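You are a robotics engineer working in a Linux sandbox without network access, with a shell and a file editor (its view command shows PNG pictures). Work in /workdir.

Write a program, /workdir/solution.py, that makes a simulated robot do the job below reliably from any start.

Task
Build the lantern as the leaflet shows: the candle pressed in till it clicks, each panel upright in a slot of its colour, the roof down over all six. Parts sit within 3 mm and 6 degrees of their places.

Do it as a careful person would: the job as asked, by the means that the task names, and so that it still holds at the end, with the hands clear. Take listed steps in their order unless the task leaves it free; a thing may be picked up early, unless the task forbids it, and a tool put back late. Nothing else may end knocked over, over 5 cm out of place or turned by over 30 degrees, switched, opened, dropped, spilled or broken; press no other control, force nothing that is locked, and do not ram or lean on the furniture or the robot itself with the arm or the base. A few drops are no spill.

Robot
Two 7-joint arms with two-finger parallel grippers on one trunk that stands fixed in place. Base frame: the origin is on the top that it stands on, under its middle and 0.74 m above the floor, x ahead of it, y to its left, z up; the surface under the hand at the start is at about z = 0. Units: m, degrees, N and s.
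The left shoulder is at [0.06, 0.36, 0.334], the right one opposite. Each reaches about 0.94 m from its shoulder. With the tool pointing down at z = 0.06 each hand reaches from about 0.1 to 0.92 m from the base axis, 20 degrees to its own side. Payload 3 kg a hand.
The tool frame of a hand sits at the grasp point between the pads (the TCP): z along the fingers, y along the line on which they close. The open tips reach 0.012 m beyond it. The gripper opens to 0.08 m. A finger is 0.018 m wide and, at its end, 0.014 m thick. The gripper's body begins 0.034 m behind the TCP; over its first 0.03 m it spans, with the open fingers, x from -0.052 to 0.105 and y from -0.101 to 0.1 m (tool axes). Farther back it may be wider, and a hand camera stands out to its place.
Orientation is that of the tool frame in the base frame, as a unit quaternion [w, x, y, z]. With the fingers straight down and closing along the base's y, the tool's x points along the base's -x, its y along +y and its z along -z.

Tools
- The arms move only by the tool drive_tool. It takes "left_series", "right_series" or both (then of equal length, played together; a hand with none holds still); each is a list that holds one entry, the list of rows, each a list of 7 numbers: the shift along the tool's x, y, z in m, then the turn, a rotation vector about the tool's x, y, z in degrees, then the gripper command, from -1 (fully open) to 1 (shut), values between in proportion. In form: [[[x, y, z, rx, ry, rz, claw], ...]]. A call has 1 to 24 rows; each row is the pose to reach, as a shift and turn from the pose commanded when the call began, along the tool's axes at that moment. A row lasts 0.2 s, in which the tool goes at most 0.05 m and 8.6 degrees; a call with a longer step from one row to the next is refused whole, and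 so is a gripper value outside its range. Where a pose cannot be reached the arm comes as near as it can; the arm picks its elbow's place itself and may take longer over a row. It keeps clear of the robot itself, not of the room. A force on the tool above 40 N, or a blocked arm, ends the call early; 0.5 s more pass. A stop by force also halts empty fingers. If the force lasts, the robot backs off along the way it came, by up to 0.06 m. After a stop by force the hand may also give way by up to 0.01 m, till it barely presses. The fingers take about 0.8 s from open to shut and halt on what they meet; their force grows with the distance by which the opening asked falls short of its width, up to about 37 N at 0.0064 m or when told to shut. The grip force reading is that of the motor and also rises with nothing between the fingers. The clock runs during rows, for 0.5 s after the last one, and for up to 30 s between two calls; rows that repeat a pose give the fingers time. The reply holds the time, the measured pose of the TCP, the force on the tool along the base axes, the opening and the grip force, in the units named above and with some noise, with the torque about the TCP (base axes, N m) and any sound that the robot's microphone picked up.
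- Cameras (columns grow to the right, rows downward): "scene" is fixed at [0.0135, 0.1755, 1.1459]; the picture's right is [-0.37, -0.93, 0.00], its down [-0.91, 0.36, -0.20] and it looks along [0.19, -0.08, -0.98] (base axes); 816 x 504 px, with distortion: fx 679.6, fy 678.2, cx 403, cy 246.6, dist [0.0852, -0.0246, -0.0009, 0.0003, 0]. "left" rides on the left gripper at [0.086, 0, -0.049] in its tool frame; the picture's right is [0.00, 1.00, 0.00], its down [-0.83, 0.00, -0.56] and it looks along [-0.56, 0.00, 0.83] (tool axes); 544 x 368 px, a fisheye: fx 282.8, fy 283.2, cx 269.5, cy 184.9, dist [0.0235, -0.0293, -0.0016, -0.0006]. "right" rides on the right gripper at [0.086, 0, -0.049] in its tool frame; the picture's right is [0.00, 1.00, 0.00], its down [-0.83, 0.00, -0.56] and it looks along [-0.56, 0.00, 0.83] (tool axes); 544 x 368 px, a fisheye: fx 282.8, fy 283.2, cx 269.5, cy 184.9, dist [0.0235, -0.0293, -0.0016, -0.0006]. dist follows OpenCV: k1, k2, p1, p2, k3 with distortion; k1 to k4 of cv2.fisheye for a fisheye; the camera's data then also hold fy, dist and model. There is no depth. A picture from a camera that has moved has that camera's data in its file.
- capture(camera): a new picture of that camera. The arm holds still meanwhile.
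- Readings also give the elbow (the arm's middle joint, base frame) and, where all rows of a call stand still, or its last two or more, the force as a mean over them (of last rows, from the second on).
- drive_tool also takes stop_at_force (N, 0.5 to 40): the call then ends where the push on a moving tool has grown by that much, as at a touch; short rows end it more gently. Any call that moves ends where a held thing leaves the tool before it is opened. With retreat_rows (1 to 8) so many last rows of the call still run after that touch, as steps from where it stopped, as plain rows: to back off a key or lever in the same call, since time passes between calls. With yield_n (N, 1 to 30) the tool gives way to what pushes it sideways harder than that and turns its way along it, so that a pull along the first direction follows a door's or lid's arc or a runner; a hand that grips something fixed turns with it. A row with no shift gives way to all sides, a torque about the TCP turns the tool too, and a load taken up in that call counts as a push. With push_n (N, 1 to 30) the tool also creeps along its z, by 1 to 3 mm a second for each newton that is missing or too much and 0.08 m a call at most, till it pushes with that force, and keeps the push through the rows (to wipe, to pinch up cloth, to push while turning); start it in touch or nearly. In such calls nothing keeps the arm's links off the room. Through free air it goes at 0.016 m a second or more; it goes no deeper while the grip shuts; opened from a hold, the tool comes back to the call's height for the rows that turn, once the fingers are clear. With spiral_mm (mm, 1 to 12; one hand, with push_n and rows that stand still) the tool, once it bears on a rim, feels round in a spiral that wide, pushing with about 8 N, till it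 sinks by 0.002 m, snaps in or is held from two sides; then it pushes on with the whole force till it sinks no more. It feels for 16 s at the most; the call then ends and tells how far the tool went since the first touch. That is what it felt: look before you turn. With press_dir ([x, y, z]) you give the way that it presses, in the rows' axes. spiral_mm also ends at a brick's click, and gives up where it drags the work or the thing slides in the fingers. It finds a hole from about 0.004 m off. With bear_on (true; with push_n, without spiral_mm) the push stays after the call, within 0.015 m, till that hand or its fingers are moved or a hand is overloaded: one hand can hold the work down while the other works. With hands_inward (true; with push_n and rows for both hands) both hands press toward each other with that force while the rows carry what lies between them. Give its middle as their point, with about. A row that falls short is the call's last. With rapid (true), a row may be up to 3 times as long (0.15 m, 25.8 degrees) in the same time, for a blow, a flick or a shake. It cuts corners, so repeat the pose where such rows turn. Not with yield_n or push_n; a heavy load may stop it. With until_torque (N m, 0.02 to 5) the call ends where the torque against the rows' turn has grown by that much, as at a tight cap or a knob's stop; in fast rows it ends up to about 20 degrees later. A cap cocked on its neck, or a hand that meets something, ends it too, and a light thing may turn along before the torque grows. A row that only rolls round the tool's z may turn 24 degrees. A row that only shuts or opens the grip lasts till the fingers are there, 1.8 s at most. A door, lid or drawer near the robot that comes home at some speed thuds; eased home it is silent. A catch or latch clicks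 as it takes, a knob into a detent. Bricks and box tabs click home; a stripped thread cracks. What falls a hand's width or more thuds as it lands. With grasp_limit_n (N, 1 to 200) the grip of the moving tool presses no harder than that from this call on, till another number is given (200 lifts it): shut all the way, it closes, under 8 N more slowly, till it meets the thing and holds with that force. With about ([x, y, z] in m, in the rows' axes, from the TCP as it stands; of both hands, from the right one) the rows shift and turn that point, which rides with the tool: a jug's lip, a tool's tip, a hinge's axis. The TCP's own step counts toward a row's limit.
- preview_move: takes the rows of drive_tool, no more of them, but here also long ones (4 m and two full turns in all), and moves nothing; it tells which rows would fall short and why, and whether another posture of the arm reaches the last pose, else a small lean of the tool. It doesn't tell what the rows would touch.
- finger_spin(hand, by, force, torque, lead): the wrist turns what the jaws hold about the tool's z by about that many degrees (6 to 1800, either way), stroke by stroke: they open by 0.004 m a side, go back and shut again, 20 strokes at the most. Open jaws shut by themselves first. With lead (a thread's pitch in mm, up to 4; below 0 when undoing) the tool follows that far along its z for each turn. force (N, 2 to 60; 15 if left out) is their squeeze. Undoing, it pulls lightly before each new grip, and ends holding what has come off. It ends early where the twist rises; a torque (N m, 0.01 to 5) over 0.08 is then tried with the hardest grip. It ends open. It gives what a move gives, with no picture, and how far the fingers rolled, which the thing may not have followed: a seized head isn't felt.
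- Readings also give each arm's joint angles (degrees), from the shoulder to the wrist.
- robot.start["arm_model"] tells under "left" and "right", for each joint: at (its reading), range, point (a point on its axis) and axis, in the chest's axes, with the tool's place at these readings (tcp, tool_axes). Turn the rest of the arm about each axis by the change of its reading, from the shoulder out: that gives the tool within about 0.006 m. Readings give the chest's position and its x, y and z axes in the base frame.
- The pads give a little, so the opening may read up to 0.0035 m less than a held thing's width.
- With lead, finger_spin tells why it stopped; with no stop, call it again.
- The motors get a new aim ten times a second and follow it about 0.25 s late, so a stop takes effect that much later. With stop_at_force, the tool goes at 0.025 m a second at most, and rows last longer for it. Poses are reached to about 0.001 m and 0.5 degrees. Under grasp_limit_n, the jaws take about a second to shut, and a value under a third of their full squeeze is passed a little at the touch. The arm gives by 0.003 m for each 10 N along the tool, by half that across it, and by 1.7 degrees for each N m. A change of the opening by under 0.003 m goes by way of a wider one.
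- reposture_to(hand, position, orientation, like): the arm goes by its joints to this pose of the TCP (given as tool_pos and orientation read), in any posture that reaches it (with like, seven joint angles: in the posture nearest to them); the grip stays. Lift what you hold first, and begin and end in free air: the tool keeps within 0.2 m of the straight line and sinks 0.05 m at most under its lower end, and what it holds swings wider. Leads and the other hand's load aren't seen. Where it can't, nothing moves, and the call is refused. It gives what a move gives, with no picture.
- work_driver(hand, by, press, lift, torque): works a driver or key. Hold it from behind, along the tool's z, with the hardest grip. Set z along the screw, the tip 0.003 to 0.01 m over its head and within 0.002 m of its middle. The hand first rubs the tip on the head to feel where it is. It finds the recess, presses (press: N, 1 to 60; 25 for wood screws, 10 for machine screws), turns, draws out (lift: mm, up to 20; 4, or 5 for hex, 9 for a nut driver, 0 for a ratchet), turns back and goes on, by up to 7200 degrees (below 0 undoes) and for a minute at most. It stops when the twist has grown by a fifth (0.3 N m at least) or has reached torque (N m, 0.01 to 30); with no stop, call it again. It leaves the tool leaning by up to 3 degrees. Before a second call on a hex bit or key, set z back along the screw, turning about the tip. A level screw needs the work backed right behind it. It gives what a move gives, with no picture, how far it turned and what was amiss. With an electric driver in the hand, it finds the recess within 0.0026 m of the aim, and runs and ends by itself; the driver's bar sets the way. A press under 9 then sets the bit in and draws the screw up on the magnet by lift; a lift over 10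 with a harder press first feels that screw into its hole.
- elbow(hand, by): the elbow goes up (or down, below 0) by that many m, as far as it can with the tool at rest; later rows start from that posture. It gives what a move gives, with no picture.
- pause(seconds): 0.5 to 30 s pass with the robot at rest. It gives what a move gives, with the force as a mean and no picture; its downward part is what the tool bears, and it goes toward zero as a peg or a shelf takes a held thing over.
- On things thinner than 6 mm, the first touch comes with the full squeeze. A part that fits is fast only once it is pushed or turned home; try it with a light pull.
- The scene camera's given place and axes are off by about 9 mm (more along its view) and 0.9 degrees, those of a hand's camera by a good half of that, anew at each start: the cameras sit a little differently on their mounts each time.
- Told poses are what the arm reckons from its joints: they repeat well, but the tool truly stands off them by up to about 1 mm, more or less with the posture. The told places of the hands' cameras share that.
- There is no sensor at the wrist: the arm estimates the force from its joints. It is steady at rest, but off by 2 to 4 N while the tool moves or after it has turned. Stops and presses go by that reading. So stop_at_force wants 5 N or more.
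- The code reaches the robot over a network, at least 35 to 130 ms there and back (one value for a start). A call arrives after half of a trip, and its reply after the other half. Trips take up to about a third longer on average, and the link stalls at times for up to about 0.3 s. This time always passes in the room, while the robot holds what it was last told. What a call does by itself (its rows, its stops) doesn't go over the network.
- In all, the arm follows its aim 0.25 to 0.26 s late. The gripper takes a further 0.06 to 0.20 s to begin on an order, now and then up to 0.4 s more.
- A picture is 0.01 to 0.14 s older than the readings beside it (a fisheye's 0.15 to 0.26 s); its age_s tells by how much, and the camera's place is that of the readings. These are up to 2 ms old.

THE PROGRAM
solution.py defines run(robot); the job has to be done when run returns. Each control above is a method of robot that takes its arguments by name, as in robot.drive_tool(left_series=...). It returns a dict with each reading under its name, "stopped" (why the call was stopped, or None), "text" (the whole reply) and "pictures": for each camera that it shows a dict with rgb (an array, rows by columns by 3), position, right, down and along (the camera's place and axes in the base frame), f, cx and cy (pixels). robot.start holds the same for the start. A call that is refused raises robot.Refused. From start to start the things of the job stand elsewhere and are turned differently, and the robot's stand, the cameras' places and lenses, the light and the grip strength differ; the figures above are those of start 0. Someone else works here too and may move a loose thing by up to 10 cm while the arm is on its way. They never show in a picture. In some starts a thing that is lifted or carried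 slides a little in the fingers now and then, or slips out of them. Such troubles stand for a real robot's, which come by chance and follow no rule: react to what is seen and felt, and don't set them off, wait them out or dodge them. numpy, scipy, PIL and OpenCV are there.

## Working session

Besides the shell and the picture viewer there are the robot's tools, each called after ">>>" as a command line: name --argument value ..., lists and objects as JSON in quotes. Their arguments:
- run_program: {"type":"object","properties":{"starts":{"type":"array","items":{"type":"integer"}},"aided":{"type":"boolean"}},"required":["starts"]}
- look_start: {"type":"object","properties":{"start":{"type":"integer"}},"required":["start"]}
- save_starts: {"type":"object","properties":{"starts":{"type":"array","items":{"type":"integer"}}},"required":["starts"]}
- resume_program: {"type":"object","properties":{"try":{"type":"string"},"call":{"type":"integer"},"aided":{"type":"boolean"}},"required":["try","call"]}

Start 0 reads:
clock: 0.0
left_tool_pos: [0.4806, 0.5003, 0.3496]
left_orientation: [-0.001, 0.001, 1.0, 0.0]
left_ft_force: [0.0, 0.0, 0.0]
left_torque: [0.0, 0.0, 0.0]
left_opening: 0.08
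left_gripper_force: 0.0
left_joint angles: [-18.6, -18.7, 0.1, 136.1, 0.0, 62.7, -18.5]
left_elbow: [0.0381, 0.3519, 0.6601]
right_tool_pos: [0.5211, 0.0386, 0.2435]
right_orientation: [0.0, 0.0, 1.0, 0.0]
right_ft_force: [0.0, 0.0, 0.0]
right_torque: [0.0, 0.0, 0.0]
right_opening: 0.08
right_gripper_force: 0.1
right_joint angles: [36.3, 15.8, 4.8, 111.2, -1.6, 53.0, 41.9]
right_elbow: [0.1889, -0.2571, 0.616]
chest position: [0.0, 0.0, 0.3342]
chest axes: [[1.0, 0.0004, 0.0], [-0.0004, 1.0, 0.0], [0.0, 0.0, 1.0]]
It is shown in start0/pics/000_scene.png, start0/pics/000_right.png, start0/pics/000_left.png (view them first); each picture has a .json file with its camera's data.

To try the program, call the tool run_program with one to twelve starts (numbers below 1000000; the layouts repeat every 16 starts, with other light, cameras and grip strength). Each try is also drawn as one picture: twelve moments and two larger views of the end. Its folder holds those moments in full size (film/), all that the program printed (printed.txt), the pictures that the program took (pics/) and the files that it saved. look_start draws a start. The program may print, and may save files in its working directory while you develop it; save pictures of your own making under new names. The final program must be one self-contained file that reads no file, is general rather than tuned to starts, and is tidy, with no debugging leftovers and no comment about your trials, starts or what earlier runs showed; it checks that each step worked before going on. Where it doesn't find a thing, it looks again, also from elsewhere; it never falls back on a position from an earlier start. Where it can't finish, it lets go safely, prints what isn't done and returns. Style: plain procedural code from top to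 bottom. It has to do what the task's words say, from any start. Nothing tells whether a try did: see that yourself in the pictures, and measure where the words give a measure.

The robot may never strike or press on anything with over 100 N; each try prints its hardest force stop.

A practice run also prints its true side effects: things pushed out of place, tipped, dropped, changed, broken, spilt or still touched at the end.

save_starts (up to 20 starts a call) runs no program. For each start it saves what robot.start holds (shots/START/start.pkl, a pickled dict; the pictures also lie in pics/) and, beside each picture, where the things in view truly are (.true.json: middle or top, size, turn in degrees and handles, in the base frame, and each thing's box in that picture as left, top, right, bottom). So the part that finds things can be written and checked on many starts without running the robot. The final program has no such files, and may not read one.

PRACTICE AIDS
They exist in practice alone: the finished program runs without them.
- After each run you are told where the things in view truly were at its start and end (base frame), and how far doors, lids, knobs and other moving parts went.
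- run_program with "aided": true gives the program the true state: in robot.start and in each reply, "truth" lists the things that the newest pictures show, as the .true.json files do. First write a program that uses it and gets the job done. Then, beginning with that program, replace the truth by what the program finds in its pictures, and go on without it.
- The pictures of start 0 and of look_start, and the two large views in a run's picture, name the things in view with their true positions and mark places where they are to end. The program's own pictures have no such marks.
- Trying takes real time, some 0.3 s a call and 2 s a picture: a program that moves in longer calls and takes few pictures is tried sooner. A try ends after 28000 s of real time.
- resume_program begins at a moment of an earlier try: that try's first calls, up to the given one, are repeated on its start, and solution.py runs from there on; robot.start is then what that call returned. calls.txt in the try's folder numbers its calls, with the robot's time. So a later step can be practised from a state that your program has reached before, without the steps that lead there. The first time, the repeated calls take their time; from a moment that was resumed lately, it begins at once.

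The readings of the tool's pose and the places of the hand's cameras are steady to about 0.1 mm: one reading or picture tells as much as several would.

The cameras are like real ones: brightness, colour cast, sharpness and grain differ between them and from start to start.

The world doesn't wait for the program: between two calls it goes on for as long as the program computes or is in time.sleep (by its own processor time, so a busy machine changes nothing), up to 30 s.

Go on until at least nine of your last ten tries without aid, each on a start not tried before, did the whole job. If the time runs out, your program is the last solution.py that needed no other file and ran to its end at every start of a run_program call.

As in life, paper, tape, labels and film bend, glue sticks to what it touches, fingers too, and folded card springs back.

```bash
cd /workdir; ls -laR . | head -50; for f in start0/pics/*.json; do echo $f; cat $f; echo; done; nproc; free -g; python3 -c "import cv2, scipy, numpy; print(cv2.__version__, scipy.__version__, numpy.__version__)"
```

```text
.:
total 16
drwxr-xr-x  4 agent agent 4096 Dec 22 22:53 .
drwxr-xr-x 22 root  root  4096 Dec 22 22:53 ..
drwxr-xr-x  2 agent agent 4096 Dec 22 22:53 pics
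drwxr-xr-x  3 agent agent 4096 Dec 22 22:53 start0

./pics:
total 8
drwxr-xr-x 2 agent agent 4096 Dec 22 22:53 .
drwxr-xr-x 4 agent agent 4096 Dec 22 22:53 ..

./start0:
total 12
drwxr-xr-x 3 agent agent 4096 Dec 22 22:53 .
drwxr-xr-x 4 agent agent 4096 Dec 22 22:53 ..
drwxr-xr-x 2 agent agent 4096 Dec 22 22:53 pics

./start0/pics:
total 1108
drwxr-xr-x 2 agent agent   4096 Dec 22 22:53 .
drwxr-xr-x 3 agent agent   4096 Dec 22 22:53 ..
-rw-r--r-- 1 agent agent    270 Jan  1  1970 000_left.json
-rw-r--r-- 1 agent agent 319157 Jan  1  1970 000_left.png
-rw-r--r-- 1 agent agent    271 Jan  1  1970 000_right.json
-rw-r--r-- 1 agent agent 302154 Jan  1  1970 000_right.png
-rw-r--r-- 1 agent agent    278 Jan  1  1970 000_scene.json
-rw-r--r-- 1 agent agent 487643 Jan  1  1970 000_scene.png
start0/pics/000_left.json
{"position": [0.394, 0.5002, 0.399], "right": [0.0006, 1.0, 0.0009], "down": [0.8276, -0.001, 0.5612], "along": [0.5612, 0.0004, -0.8276], "f": 282.8, "cx": 269.5, "cy": 184.9, "fy": 283.2, "dist": [0.0235, -0.0293, -0.0016, -0.0006], "model": "fisheye", "age_s": 0.245}
start0/pics/000_right.json
{"position": [0.4349, 0.0389, 0.2926], "right": [-0.0009, 1.0, 0.0013], "down": [0.8271, 0.0001, 0.562], "along": [0.562, 0.0016, -0.8271], "f": 282.8, "cx": 269.5, "cy": 184.9, "fy": 283.2, "dist": [0.0235, -0.0293, -0.0016, -0.0006], "model": "fisheye", "age_s": 0.249}
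start0/pics/000_scene.json
{"position": [0.0135, 0.1755, 1.1459], "right": [-0.3682, -0.9297, 0.0], "down": [-0.9102, 0.3604, -0.2041], "along": [0.1898, -0.0752, -0.9789], "f": 679.6, "cx": 403.0, "cy": 246.6, "fy": 678.2, "dist": [0.0852, -0.0246, -0.0009, 0.0003, 0], "model": "radial", "age_s": 0.089}
2
               total        used        free      shared  buff/cache   available
Mem:               3           0           3           0           0           3
Swap:              0           0           0
4.12.0 1.16.1 2.3.5
```

View /workdir/start0/pics/000_scene.png

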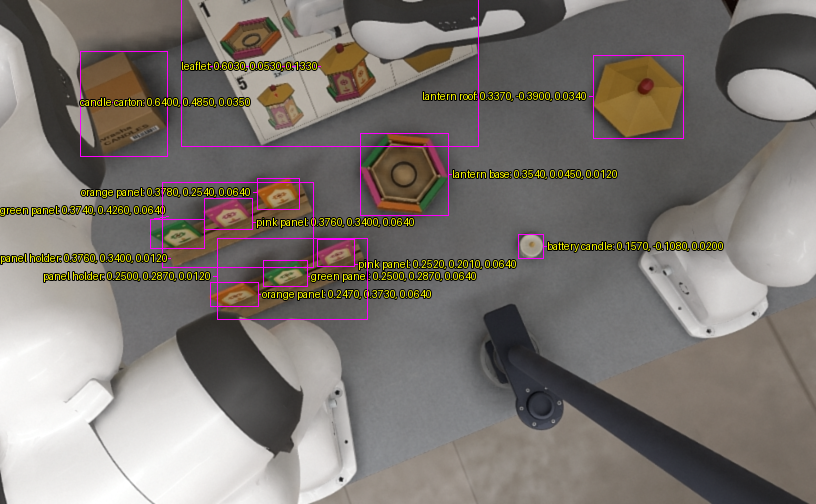

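View /workdir/start0/pics/000_right.png

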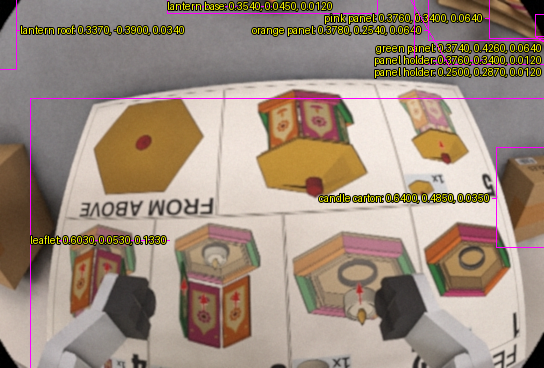

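View /workdir/start0/pics/000_left.png

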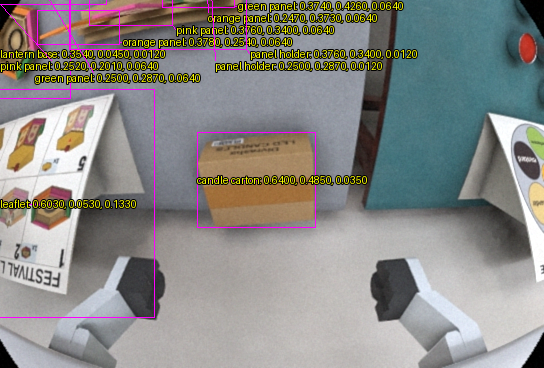

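>>> save_starts --starts '[0,1,2,3,4,5,6,7,8,9,10,11,12,13,14,15]'

```text
shots/0: start.pkl, pics/000_scene.true.json, pics/000_right.true.json, pics/000_left.true.json
shots/1: start.pkl, pics/000_scene.true.json, pics/000_right.true.json, pics/000_left.true.json
shots/2: start.pkl, pics/000_scene.true.json, pics/000_right.true.json, pics/000_left.true.json
shots/3: start.pkl, pics/000_scene.true.json, pics/000_right.true.json, pics/000_left.true.json
shots/4: start.pkl, pics/000_scene.true.json, pics/000_right.true.json, pics/000_left.true.json
shots/5: start.pkl, pics/000_scene.true.json, pics/000_right.true.json, pics/000_left.true.json
shots/6: start.pkl, pics/000_scene.true.json, pics/000_right.true.json, pics/000_left.true.json
shots/7: start.pkl, pics/000_scene.true.json, pics/000_right.true.json, pics/000_left.true.json
shots/8: start.pkl, pics/000_scene.true.json, pics/000_right.true.json, pics/000_left.true.json
shots/9: start.pkl, pics/000_scene.true.json, pics/000_right.true.json, pics/000_left.true.json
shots/10: start.pkl, pics/000_scene.true.json, pics/000_right.true.json, pics/000_left.true.json
shots/11: start.pkl, pics/000_scene.true.json, pics/000_right.true.json, pics/000_left.true.json
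shots/12: start.pkl, pics/000_scene.true.json, pics/000_right.true.json, pics/000_left.true.json
shots/13: start.pkl, pics/000_scene.true.json, pics/000_right.true.json, pics/000_left.true.json
shots/14: start.pkl, pics/000_scene.true.json, pics/000_right.true.json, pics/000_left.true.json
shots/15: start.pkl, pics/000_scene.true.json, pics/000_right.true.json, pics/000_left.true.json
```

```bash
cd /workdir; ls shots/0 shots/0/pics; cat shots/0/pics/000_scene.true.json; echo; python3 -c "
import pickle,numpy as np
s=pickle.load(open('shots/0/start.pkl','rb'))
for k,v in s.items():
    if k=='pictures':
        for c,p in v.items(): print(c,{a:(b.shape if hasattr(b,'shape') else b) for a,b in p.items()})
    else: print(k,':',v)
"
```

```text
shots/0:
pics
start.pkl

shots/0/pics:
000_left.json
000_left.png
000_left.true.json
000_right.json
000_right.png
000_right.true.json
000_scene.json
000_scene.png
000_scene.true.json
{"time_s": 0.0, "things": [{"name": "lantern base", "centre": [0.354, 0.045, 0.012], "size": [0.152, 0.132, 0.023], "yaw": -178.0, "tilt": 0, "foot_top_z": [0.0, 0.023], "box": [360, 133, 448, 215]}, {"name": "pink panel", "centre": [0.252, 0.201, 0.064], "size": [0.054, 0.004, 0.115], "yaw": -88.0, "tilt": 0, "foot_top_z": [0.006, 0.121], "box": [317, 239, 354, 266]}, {"name": "orange panel", "centre": [0.247, 0.373, 0.064], "size": [0.054, 0.004, 0.115], "yaw": -88.0, "tilt": 0, "foot_top_z": [0.006, 0.121], "box": [210, 282, 258, 306]}, {"name": "green panel", "centre": [0.374, 0.426, 0.064], "size": [0.054, 0.004, 0.115], "yaw": -89.0, "tilt": 0, "foot_top_z": [0.006, 0.121], "box": [150, 219, 204, 248]}, {"name": "pink panel", "centre": [0.376, 0.34, 0.064], "size": [0.054, 0.004, 0.115], "yaw": -89.0, "tilt": 0, "foot_top_z": [0.006, 0.121], "box":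 [204, 198, 252, 229]}, {"name": "orange panel", "centre": [0.378, 0.254, 0.064], "size": [0.054, 0.004, 0.115], "yaw": -89.0, "tilt": 0, "foot_top_z": [0.006, 0.121], "box": [257, 178, 299, 209]}, {"name": "green panel", "centre": [0.25, 0.287, 0.064], "size": [0.054, 0.004, 0.115], "yaw": -88.0, "tilt": 0, "foot_top_z": [0.006, 0.121], "box": [263, 260, 307, 286]}, {"name": "lantern roof", "centre": [0.337, -0.39, 0.034], "size": [0.159, 0.138, 0.068], "yaw": 140.0, "tilt": 0, "foot_top_z": [0.0, 0.068], "box": [593, 55, 683, 138]}, {"name": "battery candle", "centre": [0.157, -0.108, 0.02], "size": [0.038, 0.038, 0.039], "yaw": -159.0, "tilt": 0, "foot_top_z": [0.0, 0.039], "box": [518, 234, 543, 258]}, {"name": "leaflet", "centre": [0.603, 0.053, 0.133], "size": [0.42, 0.193, 0.265], "yaw": -87.0, "tilt": 0, "foot_top_z": [0.0, 0.265], "box": [181, -15, 478, 146]}, {"name": "candle carton", "centre": [0.64, 0.485, 0.035], "size": [0.16, 0.12, 0.07], "yaw": -84.0, "tilt": 0, "foot_top_z": [0.0, 0.07], "box": [80, 51, 167, 156]}, {"name": "panel holder", "centre": [0.376, 0.34, 0.012], "size": [0.25, 0.056, 0.023], "yaw": -89.0, "tilt": 0, "foot_top_z": [0.0, 0.023], "box": [162, 182, 313, 267]}, {"name": "panel holder", "centre": [0.25, 0.287, 0.012], "size": [0.25, 0.056, 0.023], "yaw": -88.0, "tilt": 0, "foot_top_z": [0.0, 0.023], "box": [217, 238, 367, 319]}]}
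stopped : None
text : clock: 0.0
left_tool_pos: [0.4806, 0.5003, 0.3496]
left_orientation: [-0.001, 0.001, 1.0, 0.0]
left_ft_force: [0.0, 0.0, 0.0]
left_torque: [0.0, 0.0, 0.0]
left_opening: 0.08
left_gripper_force: 0.0
left_joint angles: [-18.6, -18.7, 0.1, 136.1, 0.0, 62.7, -18.5]
left_elbow: [0.0381, 0.3519, 0.6601]
right_tool_pos: [0.5211, 0.0386, 0.2435]
right_orientation: [0.0, 0.0, 1.0, 0.0]
right_ft_force: [0.0, 0.0, 0.0]
right_torque: [0.0, 0.0, 0.0]
right_opening: 0.08
right_gripper_force: 0.1
right_joint angles: [36.3, 15.8, 4.8, 111.2, -1.6, 53.0, 41.9]
right_elbow: [0.1889, -0.2571, 0.616]
chest position: [0.0, 0.0, 0.3342]
chest axes: [[1.0, 0.0004, 0.0], [-0.0004, 1.0, 0.0], [0.0, 0.0, 1.0]]
clock : 0.0
left_tool_pos : [0.4806, 0.5003, 0.3496]
left_orientation : [-0.001, 0.001, 1.0, 0.0]
left_ft_force : [0.0, 0.0, 0.0]
left_torque : [0.0, 0.0, 0.0]
left_opening : 0.08
left_gripper_force : 0.0
left_joint angles : [-18.6, -18.7, 0.1, 136.1, 0.0, 62.7, -18.5]
left_elbow : [0.0381, 0.3519, 0.6601]
right_tool_pos : [0.5211, 0.0386, 0.2435]
right_orientation : [0.0, 0.0, 1.0, 0.0]
right_ft_force : [0.0, 0.0, 0.0]
right_torque : [0.0, 0.0, 0.0]
right_opening : 0.08
right_gripper_force : 0.1
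right_joint angles : [36.3, 15.8, 4.8, 111.2, -1.6, 53.0, 41.9]
right_elbow : [0.1889, -0.2571, 0.616]
chest position : [0.0, 0.0, 0.3342]
chest axes : [[1.0, 0.0004, 0.0], [-0.0004, 1.0, 0.0], [0.0, 0.0, 1.0]]
scene {'position': (3,), 'right': (3,), 'down': (3,), 'along': (3,), 'f': 679.6, 'cx': 403.0, 'cy': 246.6, 'fy': 678.2, 'dist': (5,), 'model': 'radial', 'age_s': 0.089, 'rgb': (504, 816, 3)}
right {'position': (3,), 'right': (3,), 'down': (3,), 'along': (3,), 'f': 282.8, 'cx': 269.5, 'cy': 184.9, 'fy': 283.2, 'dist': (4,), 'model': 'fisheye', 'age_s': 0.249, 'rgb': (368, 544, 3)}
left {'position': (3,), 'right': (3,), 'down': (3,), 'along': (3,), 'f': 282.8, 'cx': 269.5, 'cy': 184.9, 'fy': 283.2, 'dist': (4,), 'model': 'fisheye', 'age_s': 0.245, 'rgb': (368, 544, 3)}
arm_model : {'left': {'at': [-18.55, -18.69, 0.12, 136.06, 0.04, 62.7, -18.53], 'range': [[-164.0, 164.0], [-99.0, 99.0], [-164.0, 164.0], [6.0, 174.0], [-164.0, 164.0], [-33.0, 179.0], [-209.0, 119.0]], 'point': [[0.06, 0.36, 0.0], [0.06, 0.36, 0.0], [-0.036, 0.3278, 0.2994], [0.0381, 0.3525, 0.3258], [0.3976, 0.4724, 0.2225], [0.3976, 0.4724, 0.2225], [0.481, 0.5002, 0.1154]], 'axis': [[0.0, 0.0, -1.0], [-0.3182, 0.948, 0.0], [0.3038, 0.102, -0.9473], [-0.3162, 0.9487, 0.0007], [-0.8424, -0.2811, 0.4598], [-0.3165, 0.9486, 0.0001], [0.0012, 0.0003, 1.0]], 'slides': [False, False, False, False, False, False, False], 'tcp': [0.4808, 0.5002, 0.0154], 'tool_axes': [[-1.0, 0.0014, 0.0012], [0.0014, 1.0, -0.0003], [-0.0012, -0.0003, -1.0]]}, 'right': {'at': [36.33, 15.8, 4.79, 111.24, -1.64, 53.04, 41.91], 'range': [[-164.0, 164.0], [-99.0, 99.0], [-164.0, 164.0], [6.0, 174.0], [-164.0, 164.0], [-33.0, 179.0], [-209.0, 119.0]], 'point': [[0.06, -0.36, 0.0], [0.06, -0.36, 0.0], [0.1293, -0.309, 0.3041], [0.189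, -0.2566, 0.2817], [0.4557, -0.0202, 0.1166], [0.4557, -0.0202, 0.1166], [0.5211, 0.0385, 0.0096]], 'axis': [[0.0, 0.0, 1.0], [-0.5925, 0.8056, 0.0], [0.2194, 0.1614, 0.9622], [-0.6551, 0.7552, 0.0227], [0.5944, 0.5338, -0.6015], [-0.6682, 0.744, -0.0001], [-0.0002, -0.0003, -1.0]], 'slides': [False, False, False, False, False, False, False], 'tcp': [0.5211, 0.0385, -0.0904], 'tool_axes': [[-1.0, -0.0003, 0.0002], [-0.0003, 1.0, -0.0003], [-0.0002, -0.0003, -1.0]]}}
```

```bash
cd /workdir; mkdir -p view; python3 -c "
import pickle,numpy as np,cv2
ims=[]
for i in range(16):
    s=pickle.load(open(f'shots/{i}/start.pkl','rb'))
    im=np.array(s['pictures']['scene']['rgb'])[:,:,::-1].copy()
    cv2.putText(im,str(i),(10,30),0,1,(0,0,255),2)
    ims.append(im)
    print(i,im.shape,s['pictures']['scene']['position'],s['pictures']['scene']['along'],s['left_tool_pos'],s['right_tool_pos'],s['chest position'])
for k in range(4):
    a=ims[4*k:4*k+4]
    cv2.imwrite(f'view/m{k}.png',np.vstack([np.hstack(a[:2]),np.hstack(a[2:])]))
"
```

```text
0 (504, 816, 3) [0.0135 0.1755 1.1459] [ 0.1898 -0.0752 -0.9789] [0.4806, 0.5003, 0.3496] [0.5211, 0.0386, 0.2435] [0.0, 0.0, 0.3342]
1 (504, 816, 3) [0.0285 0.1188 1.0241] [ 0.1844 -0.1099 -0.9767] [0.5488, 0.1113, 0.3397] [0.4192, -0.2446, 0.2449] [0.0001, -0.0, 0.334]
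2 (504, 816, 3) [-0.3579  1.0833  1.3346] [ 0.3937 -0.5537 -0.7338] [0.4549, 0.5072, 0.2744] [0.5543, 0.002, 0.2443] [-0.0001, -0.0001, 0.3342]
3 (504, 816, 3) [0.0095 0.0072 1.0174] [ 0.2018 -0.0367 -0.9787] [0.6308, 0.1521, 0.2595] [0.4177, -0.3043, 0.2806] [0.0, -0.0, 0.334]
4 (504, 816, 3) [-0.6666  1.4755  1.5823] [ 0.4363 -0.6062 -0.6649] [0.4589, 0.4907, 0.2992] [0.5534, 0.0841, 0.3488] [-0.0, 0.0001, 0.3341]
5 (504, 816, 3) [-0.2043  0.2616  0.9359] [ 0.4608 -0.3238 -0.8263] [0.5591, 0.2543, 0.2723] [0.5341, -0.2693, 0.3345] [0.0001, -0.0001, 0.3342]
6 (504, 816, 3) [0.1097 0.6136 0.6514] [ 0.2723 -0.7648 -0.5839] [0.4745, 0.2149, 0.3372] [0.5522, -0.2629, 0.3473] [0.0, -0.0003, 0.334]
7 (504, 816, 3) [-0.0058 -0.054   1.1035] [ 0.2045 -0.0385 -0.9781] [0.668, 0.1775, 0.2536] [0.4863, -0.3156, 0.3382] [0.0001, 0.0001, 0.3339]
8 (504, 816, 3) [-0.1052 -0.0443  1.059 ] [ 0.311  -0.0274 -0.95  ] [0.5117, 0.2556, 0.2766] [0.4972, -0.1459, 0.3392] [-0.0001, 0.0, 0.334]
9 (504, 816, 3) [-2.2200e-02  8.0000e-04  1.0424e+00] [ 0.2277 -0.0207 -0.9735] [0.5235, 0.2188, 0.2599] [0.5846, -0.2418, 0.2647] [0.0, -0.0002, 0.334]
10 (504, 816, 3) [0.0234 0.823  0.491 ] [ 0.4819 -0.7744 -0.41  ] [0.6064, 0.3282, 0.2983] [0.6382, -0.1552, 0.2684] [-0.0001, -0.0001, 0.3342]
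11 (504, 816, 3) [0.044  0.0129 1.0305] [ 0.2271 -0.04   -0.973 ] [0.5187, 0.3593, 0.3479] [0.6575, -0.2218, 0.284] [0.0001, 0.0001, 0.3339]
12 (504, 816, 3) [ 0.0564 -0.8524  0.7284] [ 0.2226  0.7231 -0.6538] [0.5287, 0.1396, 0.3158] [0.5711, -0.3417, 0.3068] [-0.0, -0.0002, 0.334]
13 (504, 816, 3) [ 0.03   -0.6802  0.804 ] [ 0.3824  0.5703 -0.727 ] [0.4988, 0.2373, 0.2964] [0.4832, -0.1967, 0.3441] [0.0002, 0.0, 0.3343]
14 (504, 816, 3) [ 0.061  -0.9178  0.7144] [ 0.3243  0.7412 -0.5878] [0.5768, 0.2988, 0.2493] [0.5715, -0.2256, 0.2977] [-0.0002, 0.0001, 0.3341]
15 (504, 816, 3) [-0.2304  0.2744  0.8071] [ 0.5652 -0.3828 -0.7307] [0.5566, 0.0562, 0.257] [0.479, -0.5065, 0.3502] [0.0, -0.0003, 0.3341]
```

View /workdir/view/m0.png

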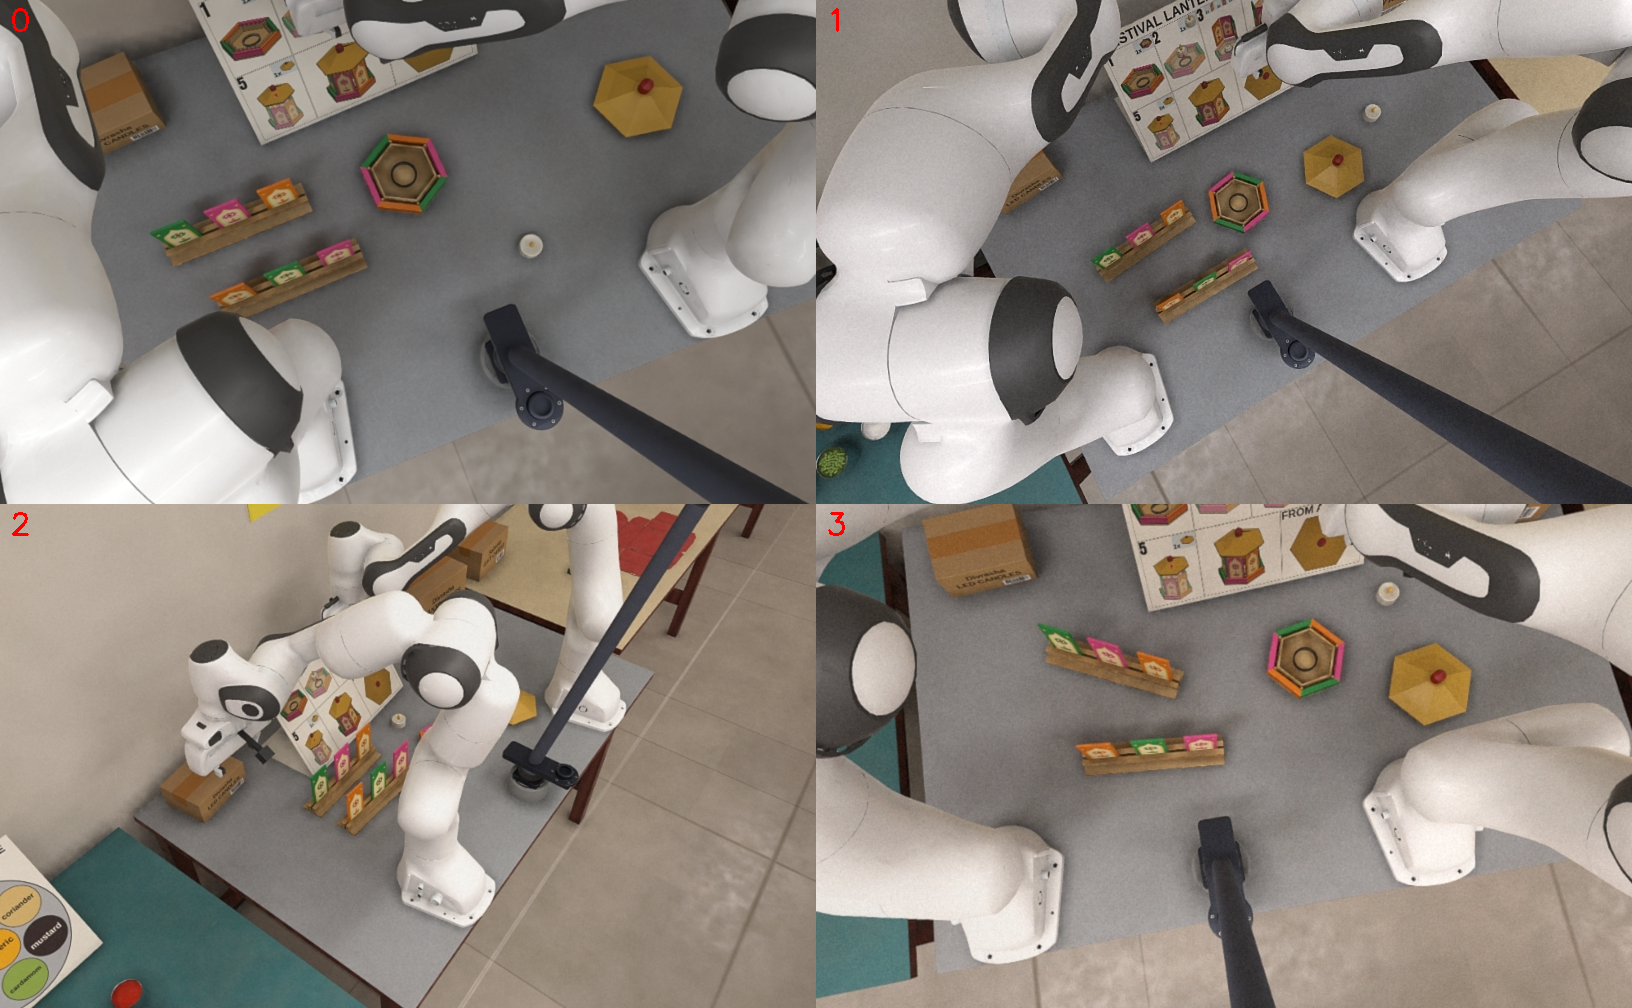

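View /workdir/view/m1.png

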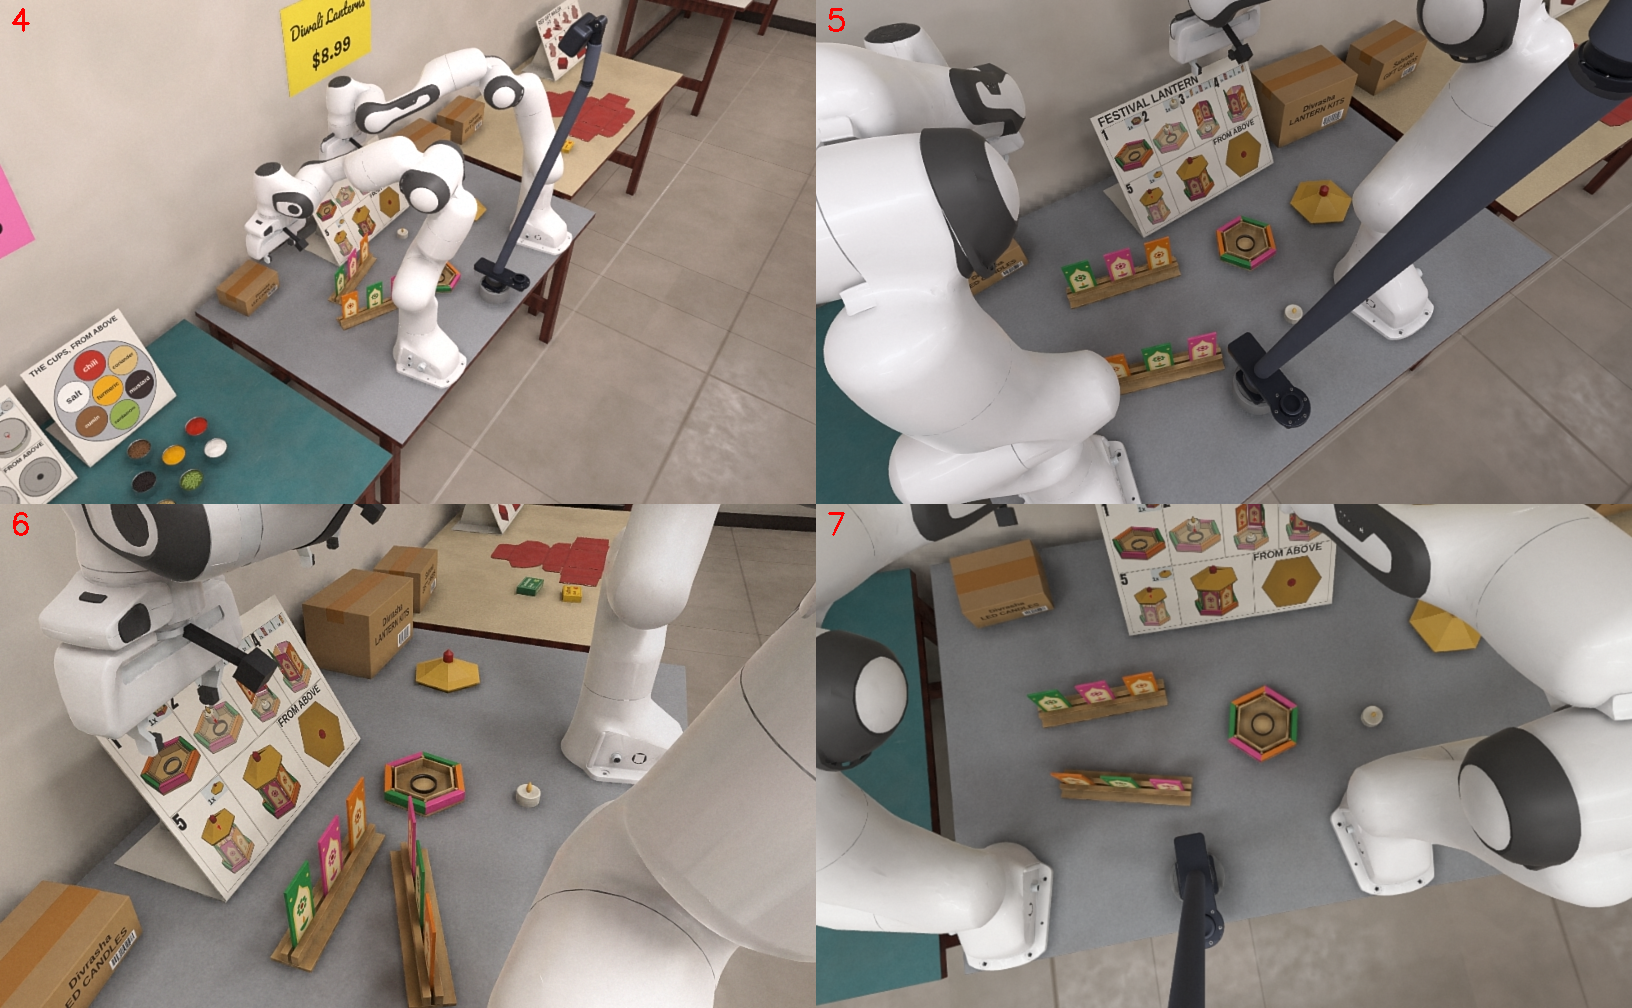

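View /workdir/view/m2.png

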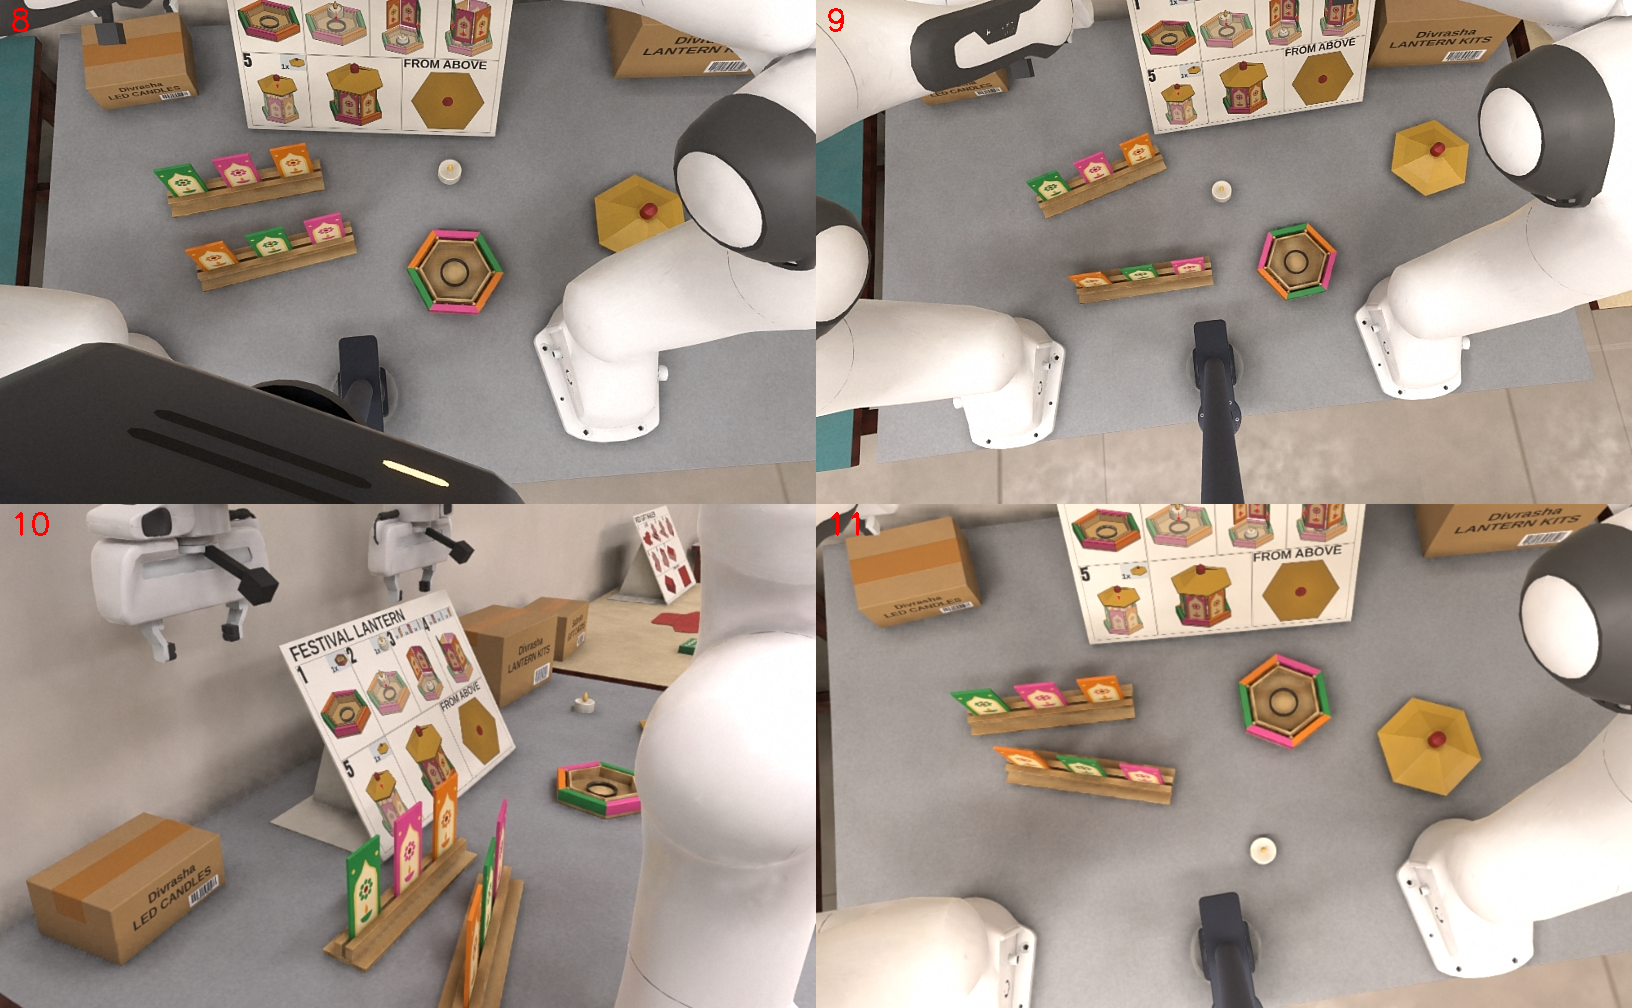

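View /workdir/view/m3.png

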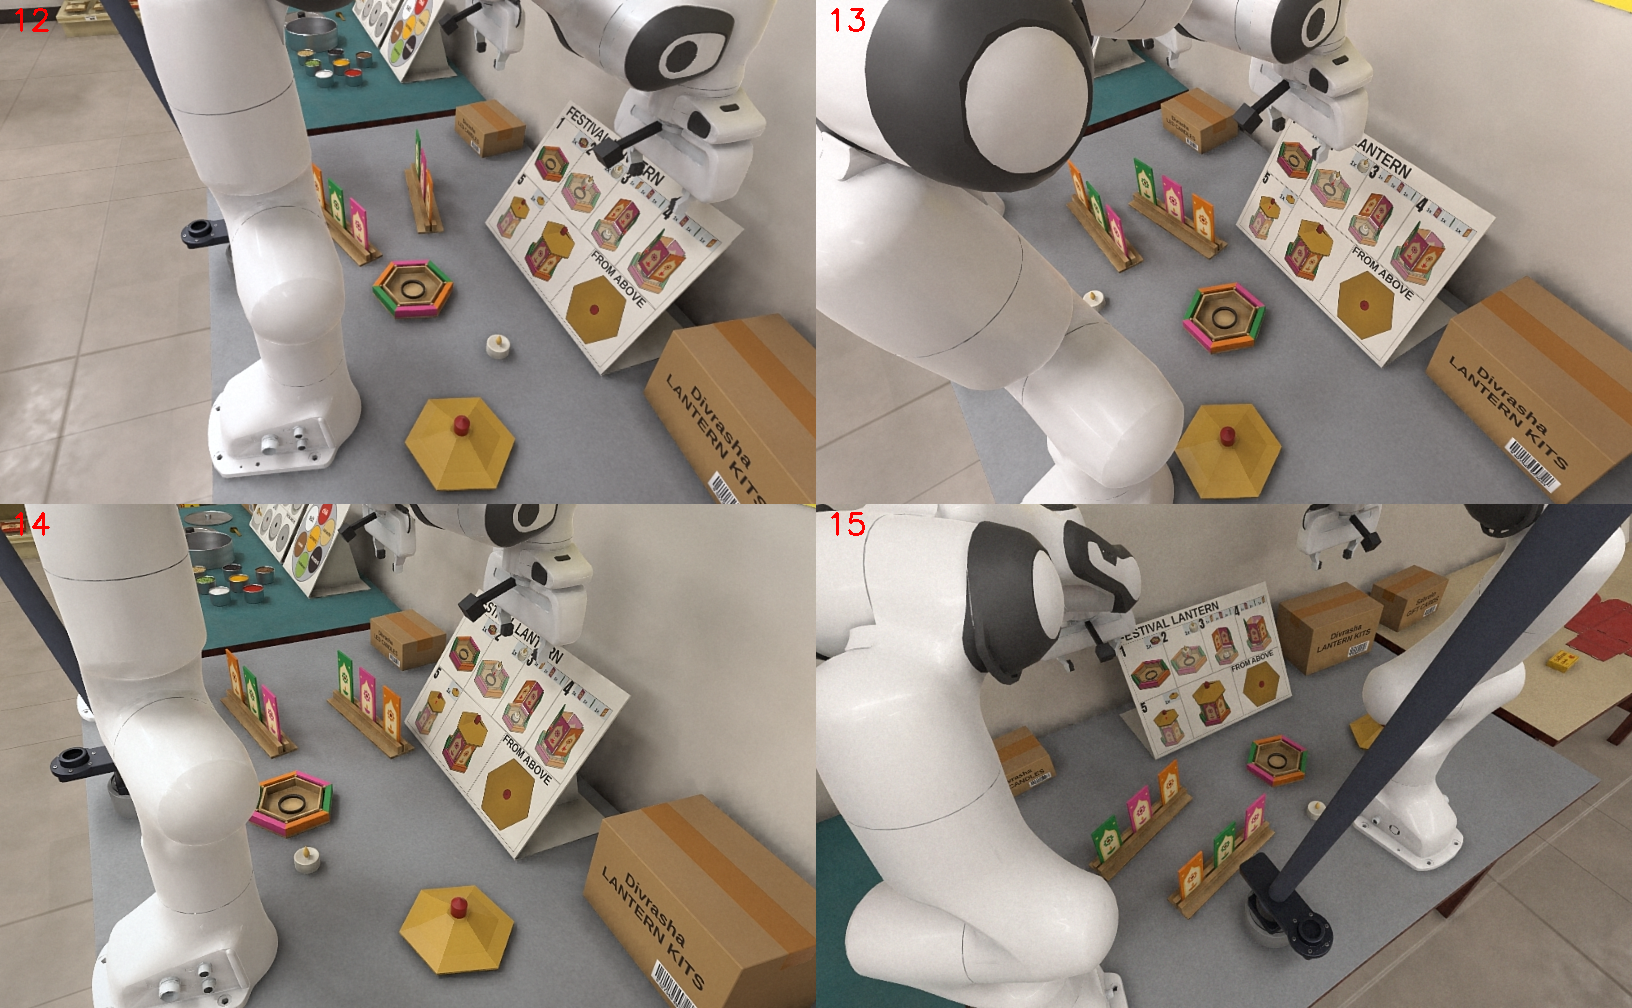

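```bash
cd /workdir; python3 -c "
import json
for i in range(16):
    d={}
    for c in ['scene','left','right']:
        for t in json.load(open(f'shots/{i}/pics/000_{c}.true.json'))['things']:
            d[(t['name'],tuple(t['centre']))]=t
    print('---',i)
    for k in sorted(d):
        t=d[k]
        print('  ',t['name'],t['centre'],t['size'],t['yaw'],t['tilt'] or '')
" > truth16.txt; head -64 truth16.txt
```

```text
--- 0
   battery candle [0.157, -0.108, 0.02] [0.038, 0.038, 0.039] -159.0 
   candle carton [0.64, 0.485, 0.035] [0.16, 0.12, 0.07] -84.0 
   green panel [0.25, 0.287, 0.064] [0.054, 0.004, 0.115] -88.0 
   green panel [0.374, 0.426, 0.064] [0.054, 0.004, 0.115] -89.0 
   lantern base [0.354, 0.045, 0.012] [0.152, 0.132, 0.023] -178.0 
   lantern roof [0.337, -0.39, 0.034] [0.159, 0.138, 0.068] 140.0 
   leaflet [0.603, 0.053, 0.133] [0.42, 0.193, 0.265] -87.0 
   orange panel [0.247, 0.373, 0.064] [0.054, 0.004, 0.115] -88.0 
   orange panel [0.378, 0.254, 0.064] [0.054, 0.004, 0.115] -89.0 
   panel holder [0.25, 0.287, 0.012] [0.25, 0.056, 0.023] -88.0 
   panel holder [0.376, 0.34, 0.012] [0.25, 0.056, 0.023] -89.0 
   pink panel [0.252, 0.201, 0.064] [0.054, 0.004, 0.115] -88.0 
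   pink panel [0.376, 0.34, 0.064] [0.054, 0.004, 0.115] -89.0 
--- 1
   battery candle [0.298, -0.474, 0.02] [0.038, 0.038, 0.039] -98.0 
   candle carton [0.59, 0.335, 0.035] [0.16, 0.12, 0.07] -84.0 
   green panel [0.139, 0.089, 0.064] [0.054, 0.004, 0.115] -90.0 
   green panel [0.291, 0.244, 0.064] [0.054, 0.004, 0.115] -85.0 
   lantern base [0.27, -0.077, 0.012] [0.152, 0.132, 0.023] 100.0 
   lantern kit carton [0.58, -0.595, 0.075] [0.24, 0.16, 0.15] -94.0 
   lantern roof [0.231, -0.32, 0.034] [0.159, 0.138, 0.068] -148.0 
   leaflet [0.558, -0.16, 0.133] [0.42, 0.193, 0.265] -91.0 
   orange panel [0.138, 0.175, 0.064] [0.054, 0.004, 0.115] -90.0 
   orange panel [0.306, 0.073, 0.064] [0.054, 0.004, 0.115] -85.0 
   panel holder [0.299, 0.158, 0.012] [0.25, 0.056, 0.023] -85.0 
   pink panel [0.14, 0.003, 0.064] [0.054, 0.004, 0.115] -90.0 
   pink panel [0.299, 0.158, 0.064] [0.054, 0.004, 0.115] -85.0 
--- 2
   battery candle [0.395, 0.01, 0.02] [0.038, 0.038, 0.039] -23.0 
   candle carton [0.64, 0.485, 0.035] [0.16, 0.12, 0.07] -84.0 
   green panel [0.282, 0.252, 0.064] [0.054, 0.004, 0.115] -93.0 
   green panel [0.388, 0.345, 0.064] [0.054, 0.004, 0.115] -90.0 
   lantern base [0.247, -0.003, 0.012] [0.152, 0.132, 0.023] -104.0 
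   lantern roof [0.179, -0.23, 0.034] [0.159, 0.138, 0.068] -178.0 
   leaflet [0.555, 0.096, 0.133] [0.42, 0.193, 0.265] -87.0 
   orange panel [0.286, 0.338, 0.064] [0.054, 0.004, 0.115] -93.0 
   orange panel [0.389, 0.173, 0.064] [0.054, 0.004, 0.115] -90.0 
   panel holder [0.282, 0.252, 0.012] [0.25, 0.056, 0.023] -93.0 
   panel holder [0.388, 0.259, 0.012] [0.25, 0.056, 0.023] -90.0 
   pink panel [0.277, 0.166, 0.064] [0.054, 0.004, 0.115] -93.0 
   pink panel [0.388, 0.259, 0.064] [0.054, 0.004, 0.115] -90.0 
--- 3
   battery candle [0.442, -0.395, 0.02] [0.038, 0.038, 0.039] -163.0 
   candle carton [0.64, 0.335, 0.035] [0.16, 0.12, 0.07] -84.0 
   green panel [0.213, 0.085, 0.064] [0.054, 0.004, 0.115] -95.0 
   green panel [0.428, 0.209, 0.064] [0.054, 0.004, 0.115] -116.0 
   lantern base [0.343, -0.218, 0.012] [0.152, 0.132, 0.023] -19.0 
   lantern kit carton [0.63, -0.595, 0.075] [0.24, 0.16, 0.15] -94.0 
   lantern roof [0.256, -0.431, 0.034] [0.159, 0.138, 0.068] 99.0 
   leaflet [0.596, -0.15, 0.133] [0.42, 0.193, 0.265] -86.0 
   orange panel [0.22, 0.171, 0.064] [0.054, 0.004, 0.115] -95.0 
   orange panel [0.352, 0.054, 0.064] [0.054, 0.004, 0.115] -116.0 
   panel holder [0.39, 0.132, 0.012] [0.25, 0.056, 0.023] -116.0 
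   pink panel [0.205, -0.001, 0.064] [0.054, 0.004, 0.115] -95.0 
   pink panel [0.39, 0.132, 0.064] [0.054, 0.004, 0.115] -116.0 
--- 4
   battery candle [0.417, -0.058, 0.02] [0.038, 0.038, 0.039] -47.0 
   candle carton [0.64, 0.485, 0.035] [0.16, 0.12, 0.07] -84.0 
   green panel [0.267, 0.298, 0.064] [0.054, 0.004, 0.115] -114.0 
   green panel [0.399, 0.311, 0.064] [0.054, 0.004, 0.115] -79.0 
   lantern base [0.186, 0.055, 0.012] [0.152, 0.132, 0.023] -81.0 
   lantern roof [0.312, -0.322, 0.034] [0.159, 0.138, 0.068] -147.0 
   leaflet [0.59, -0.001, 0.133] [0.42, 0.193, 0.265] -89.0 
```

```bash
cd /workdir; cat > plotlay.py <<'E'
import json,pickle,numpy as np,cv2
S=380
tiles=[]
for i in range(16):
    d={}
    for c in ['scene','left','right']:
        for t in json.load(open(f'shots/{i}/pics/000_{c}.true.json'))['things']:
            d[(t['name'],tuple(t['centre']))]=t
    im=np.full((340,500,3),255,np.uint8)
    P=lambda x,y:(int(250-y*S),int(300-x*S))
    for t in d.values():
        c=np.array(t['centre'][:2]);a=np.radians(t['yaw']);R=np.array([[np.cos(a),-np.sin(a)],[np.sin(a),np.cos(a)]])
        if 'lantern base' in t['name'] or 'roof' in t['name']:
            pts=[c+R@np.array([np.cos(k*np.pi/3),np.sin(k*np.pi/3)])*t['size'][0]/2 for k in range(6)]
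        else:
            pts=[c+R@(np.array(s)*t['size'][:2]/2) for s in [(1,1),(1,-1),(-1,-1),(-1,1)]]
        col={'green':(0,160,0),'pink':(200,0,255),'orange':(0,140,255)}.get(t['name'].split()[0],(0,0,0))
        if 'roof' in t['name']: col=(0,200,200)
        cv2.polylines(im,[np.array([P(*p) for p in pts])],True,col,1)
    s=pickle.load(open(f'shots/{i}/start.pkl','rb'))
    for h in ['left','right']:
        cv2.circle(im,P(*s[h+'_tool_pos'][:2]),4,(255,0,0),-1)
        cv2.circle(im,P(*s['arm_model'][h]['point'][0][:2]),int(.08*S),(128,128,128),1)
    cv2.circle(im,P(0,0),3,(0,0,255),-1)
    cv2.putText(im,str(i),(5,330),0,.8,(0,0,255),2)
    cv2.rectangle(im,(0,0),(499,339),(0,0,0),1)
    tiles.append(im)
    g=lambda n:[(t['centre'][:2],t['yaw']) for t in d.values() if t['name']==n]
    print(i,'base',g('lantern base'),'candle',[a for a,b in g('battery candle')],'roof',[a for a,b in g('lantern roof')],'leaf',g('leaflet'),'sh',s['arm_model']['left']['point'][0], s['pictures']['left']['f'],s['pictures']['left']['rgb'].shape,s['pictures']['left']['model'], s['pictures']['scene']['f'])
cv2.imwrite('view/lay.png',np.vstack([np.hstack(tiles[4*k:4*k+4]) for k in range(4)]))
s=pickle.load(open('shots/13/start.pkl','rb'))
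a=cv2.resize(s['pictures']['scene']['rgb'][100:380,410:700,::-1],None,fx=3,fy=3,interpolation=cv2.INTER_CUBIC)
s=pickle.load(open('shots/0/start.pkl','rb'))
b=cv2.resize(s['pictures']['right']['rgb'][::-1,::-1,::-1],None,fx=840/368,fy=840/368,interpolation=cv2.INTER_CUBIC)
cv2.imwrite('view/leaf.png',np.hstack([a,b[:840]]))
E
python3 plotlay.py
```

```text
0 base [([0.354, 0.045], -178.0)] candle [[0.157, -0.108]] roof [[0.337, -0.39]] leaf [([0.603, 0.053], -87.0)] sh [0.06, 0.36, 0.0] 282.8 (368, 544, 3) fisheye 679.6
1 base [([0.27, -0.077], 100.0)] candle [[0.298, -0.474]] roof [[0.231, -0.32]] leaf [([0.558, -0.16], -91.0)] sh [0.06, 0.36, 0.0] 282.8 (368, 544, 3) fisheye 447.2
2 base [([0.247, -0.003], -104.0)] candle [[0.395, 0.01]] roof [[0.179, -0.23]] leaf [([0.555, 0.096], -87.0)] sh [0.06, 0.36, 0.0] 282.8 (368, 544, 3) fisheye 679.6
3 base [([0.343, -0.218], -19.0)] candle [[0.442, -0.395]] roof [[0.256, -0.431]] leaf [([0.596, -0.15], -86.0)] sh [0.06, 0.36, 0.0] 282.8 (368, 544, 3) fisheye 578.4
4 base [([0.186, 0.055], -81.0)] candle [[0.417, -0.058]] roof [[0.312, -0.322]] leaf [([0.59, -0.001], -89.0)] sh [0.06, 0.36, 0.0] 282.8 (368, 544, 3) fisheye 679.6
5 base [([0.295, -0.192], -87.0)] candle [[0.083, -0.162]] roof [[0.29, -0.43]] leaf [([0.556, -0.207], -87.0)] sh [0.06, 0.36, 0.0] 282.8 (368, 544, 3) fisheye 486.1
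6 base [([0.335, -0.149], -130.0)] candle [[0.163, -0.175]] roof [[0.404, -0.539]] leaf [([0.598, -0.039], -93.0)] sh [0.06, 0.36, 0.0] 282.8 (368, 544, 3) fisheye 603.1
7 base [([0.267, -0.176], 46.0)] candle [[0.244, -0.388]] roof [[0.416, -0.585]] leaf [([0.594, -0.156], -91.0)] sh [0.06, 0.36, 0.0] 282.8 (368, 544, 3) fisheye 566.8
8 base [([0.181, -0.156], -98.0)] candle [[0.355, -0.167]] roof [[0.242, -0.463]] leaf [([0.537, -0.054], -97.0)] sh [0.06, 0.36, 0.0] 282.8 (368, 544, 3) fisheye 679.6
9 base [([0.175, -0.173], 157.0)] candle [[0.329, -0.05]] roof [[0.351, -0.458]] leaf [([0.571, -0.136], -87.0)] sh [0.06, 0.36, 0.0] 282.8 (368, 544, 3) fisheye 560.5
10 base [([0.274, -0.122], -128.0)] candle [[0.416, -0.458]] roof [[0.221, -0.428]] leaf [([0.546, 0.005], -90.0)] sh [0.06, 0.36, 0.0] 282.8 (368, 544, 3) fisheye 679.6
11 base [([0.35, -0.149], 59.0)] candle [[0.127, -0.077]] roof [[0.245, -0.355]] leaf [([0.578, -0.078], -94.0)] sh [0.06, 0.36, 0.0] 282.8 (368, 544, 3) fisheye 679.6
12 base [([0.279, -0.161], 167.0)] candle [[0.376, -0.333]] roof [[0.254, -0.474]] leaf [([0.598, -0.211], -87.0)] sh [0.06, 0.36, 0.0] 282.8 (368, 544, 3) fisheye 536.4
13 base [([0.349, -0.195], 97.0)] candle [[0.172, -0.025]] roof [[0.217, -0.394]] leaf [([0.604, -0.217], -91.0)] sh [0.06, 0.36, 0.0] 282.8 (368, 544, 3) fisheye 537.5
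14 base [([0.221, -0.119], -53.0)] candle [[0.206, -0.256]] roof [[0.359, -0.457]] leaf [([0.599, -0.165], -90.0)] sh [0.06, 0.36, 0.0] 282.8 (368, 544, 3) fisheye 625.3
15 base [([0.29, -0.243], -166.0)] candle [[0.132, -0.223]] roof [[0.221, -0.515]] leaf [([0.554, -0.218], -89.0)] sh [0.06, 0.36, 0.0] 282.8 (368, 544, 3) fisheye 467.6
```

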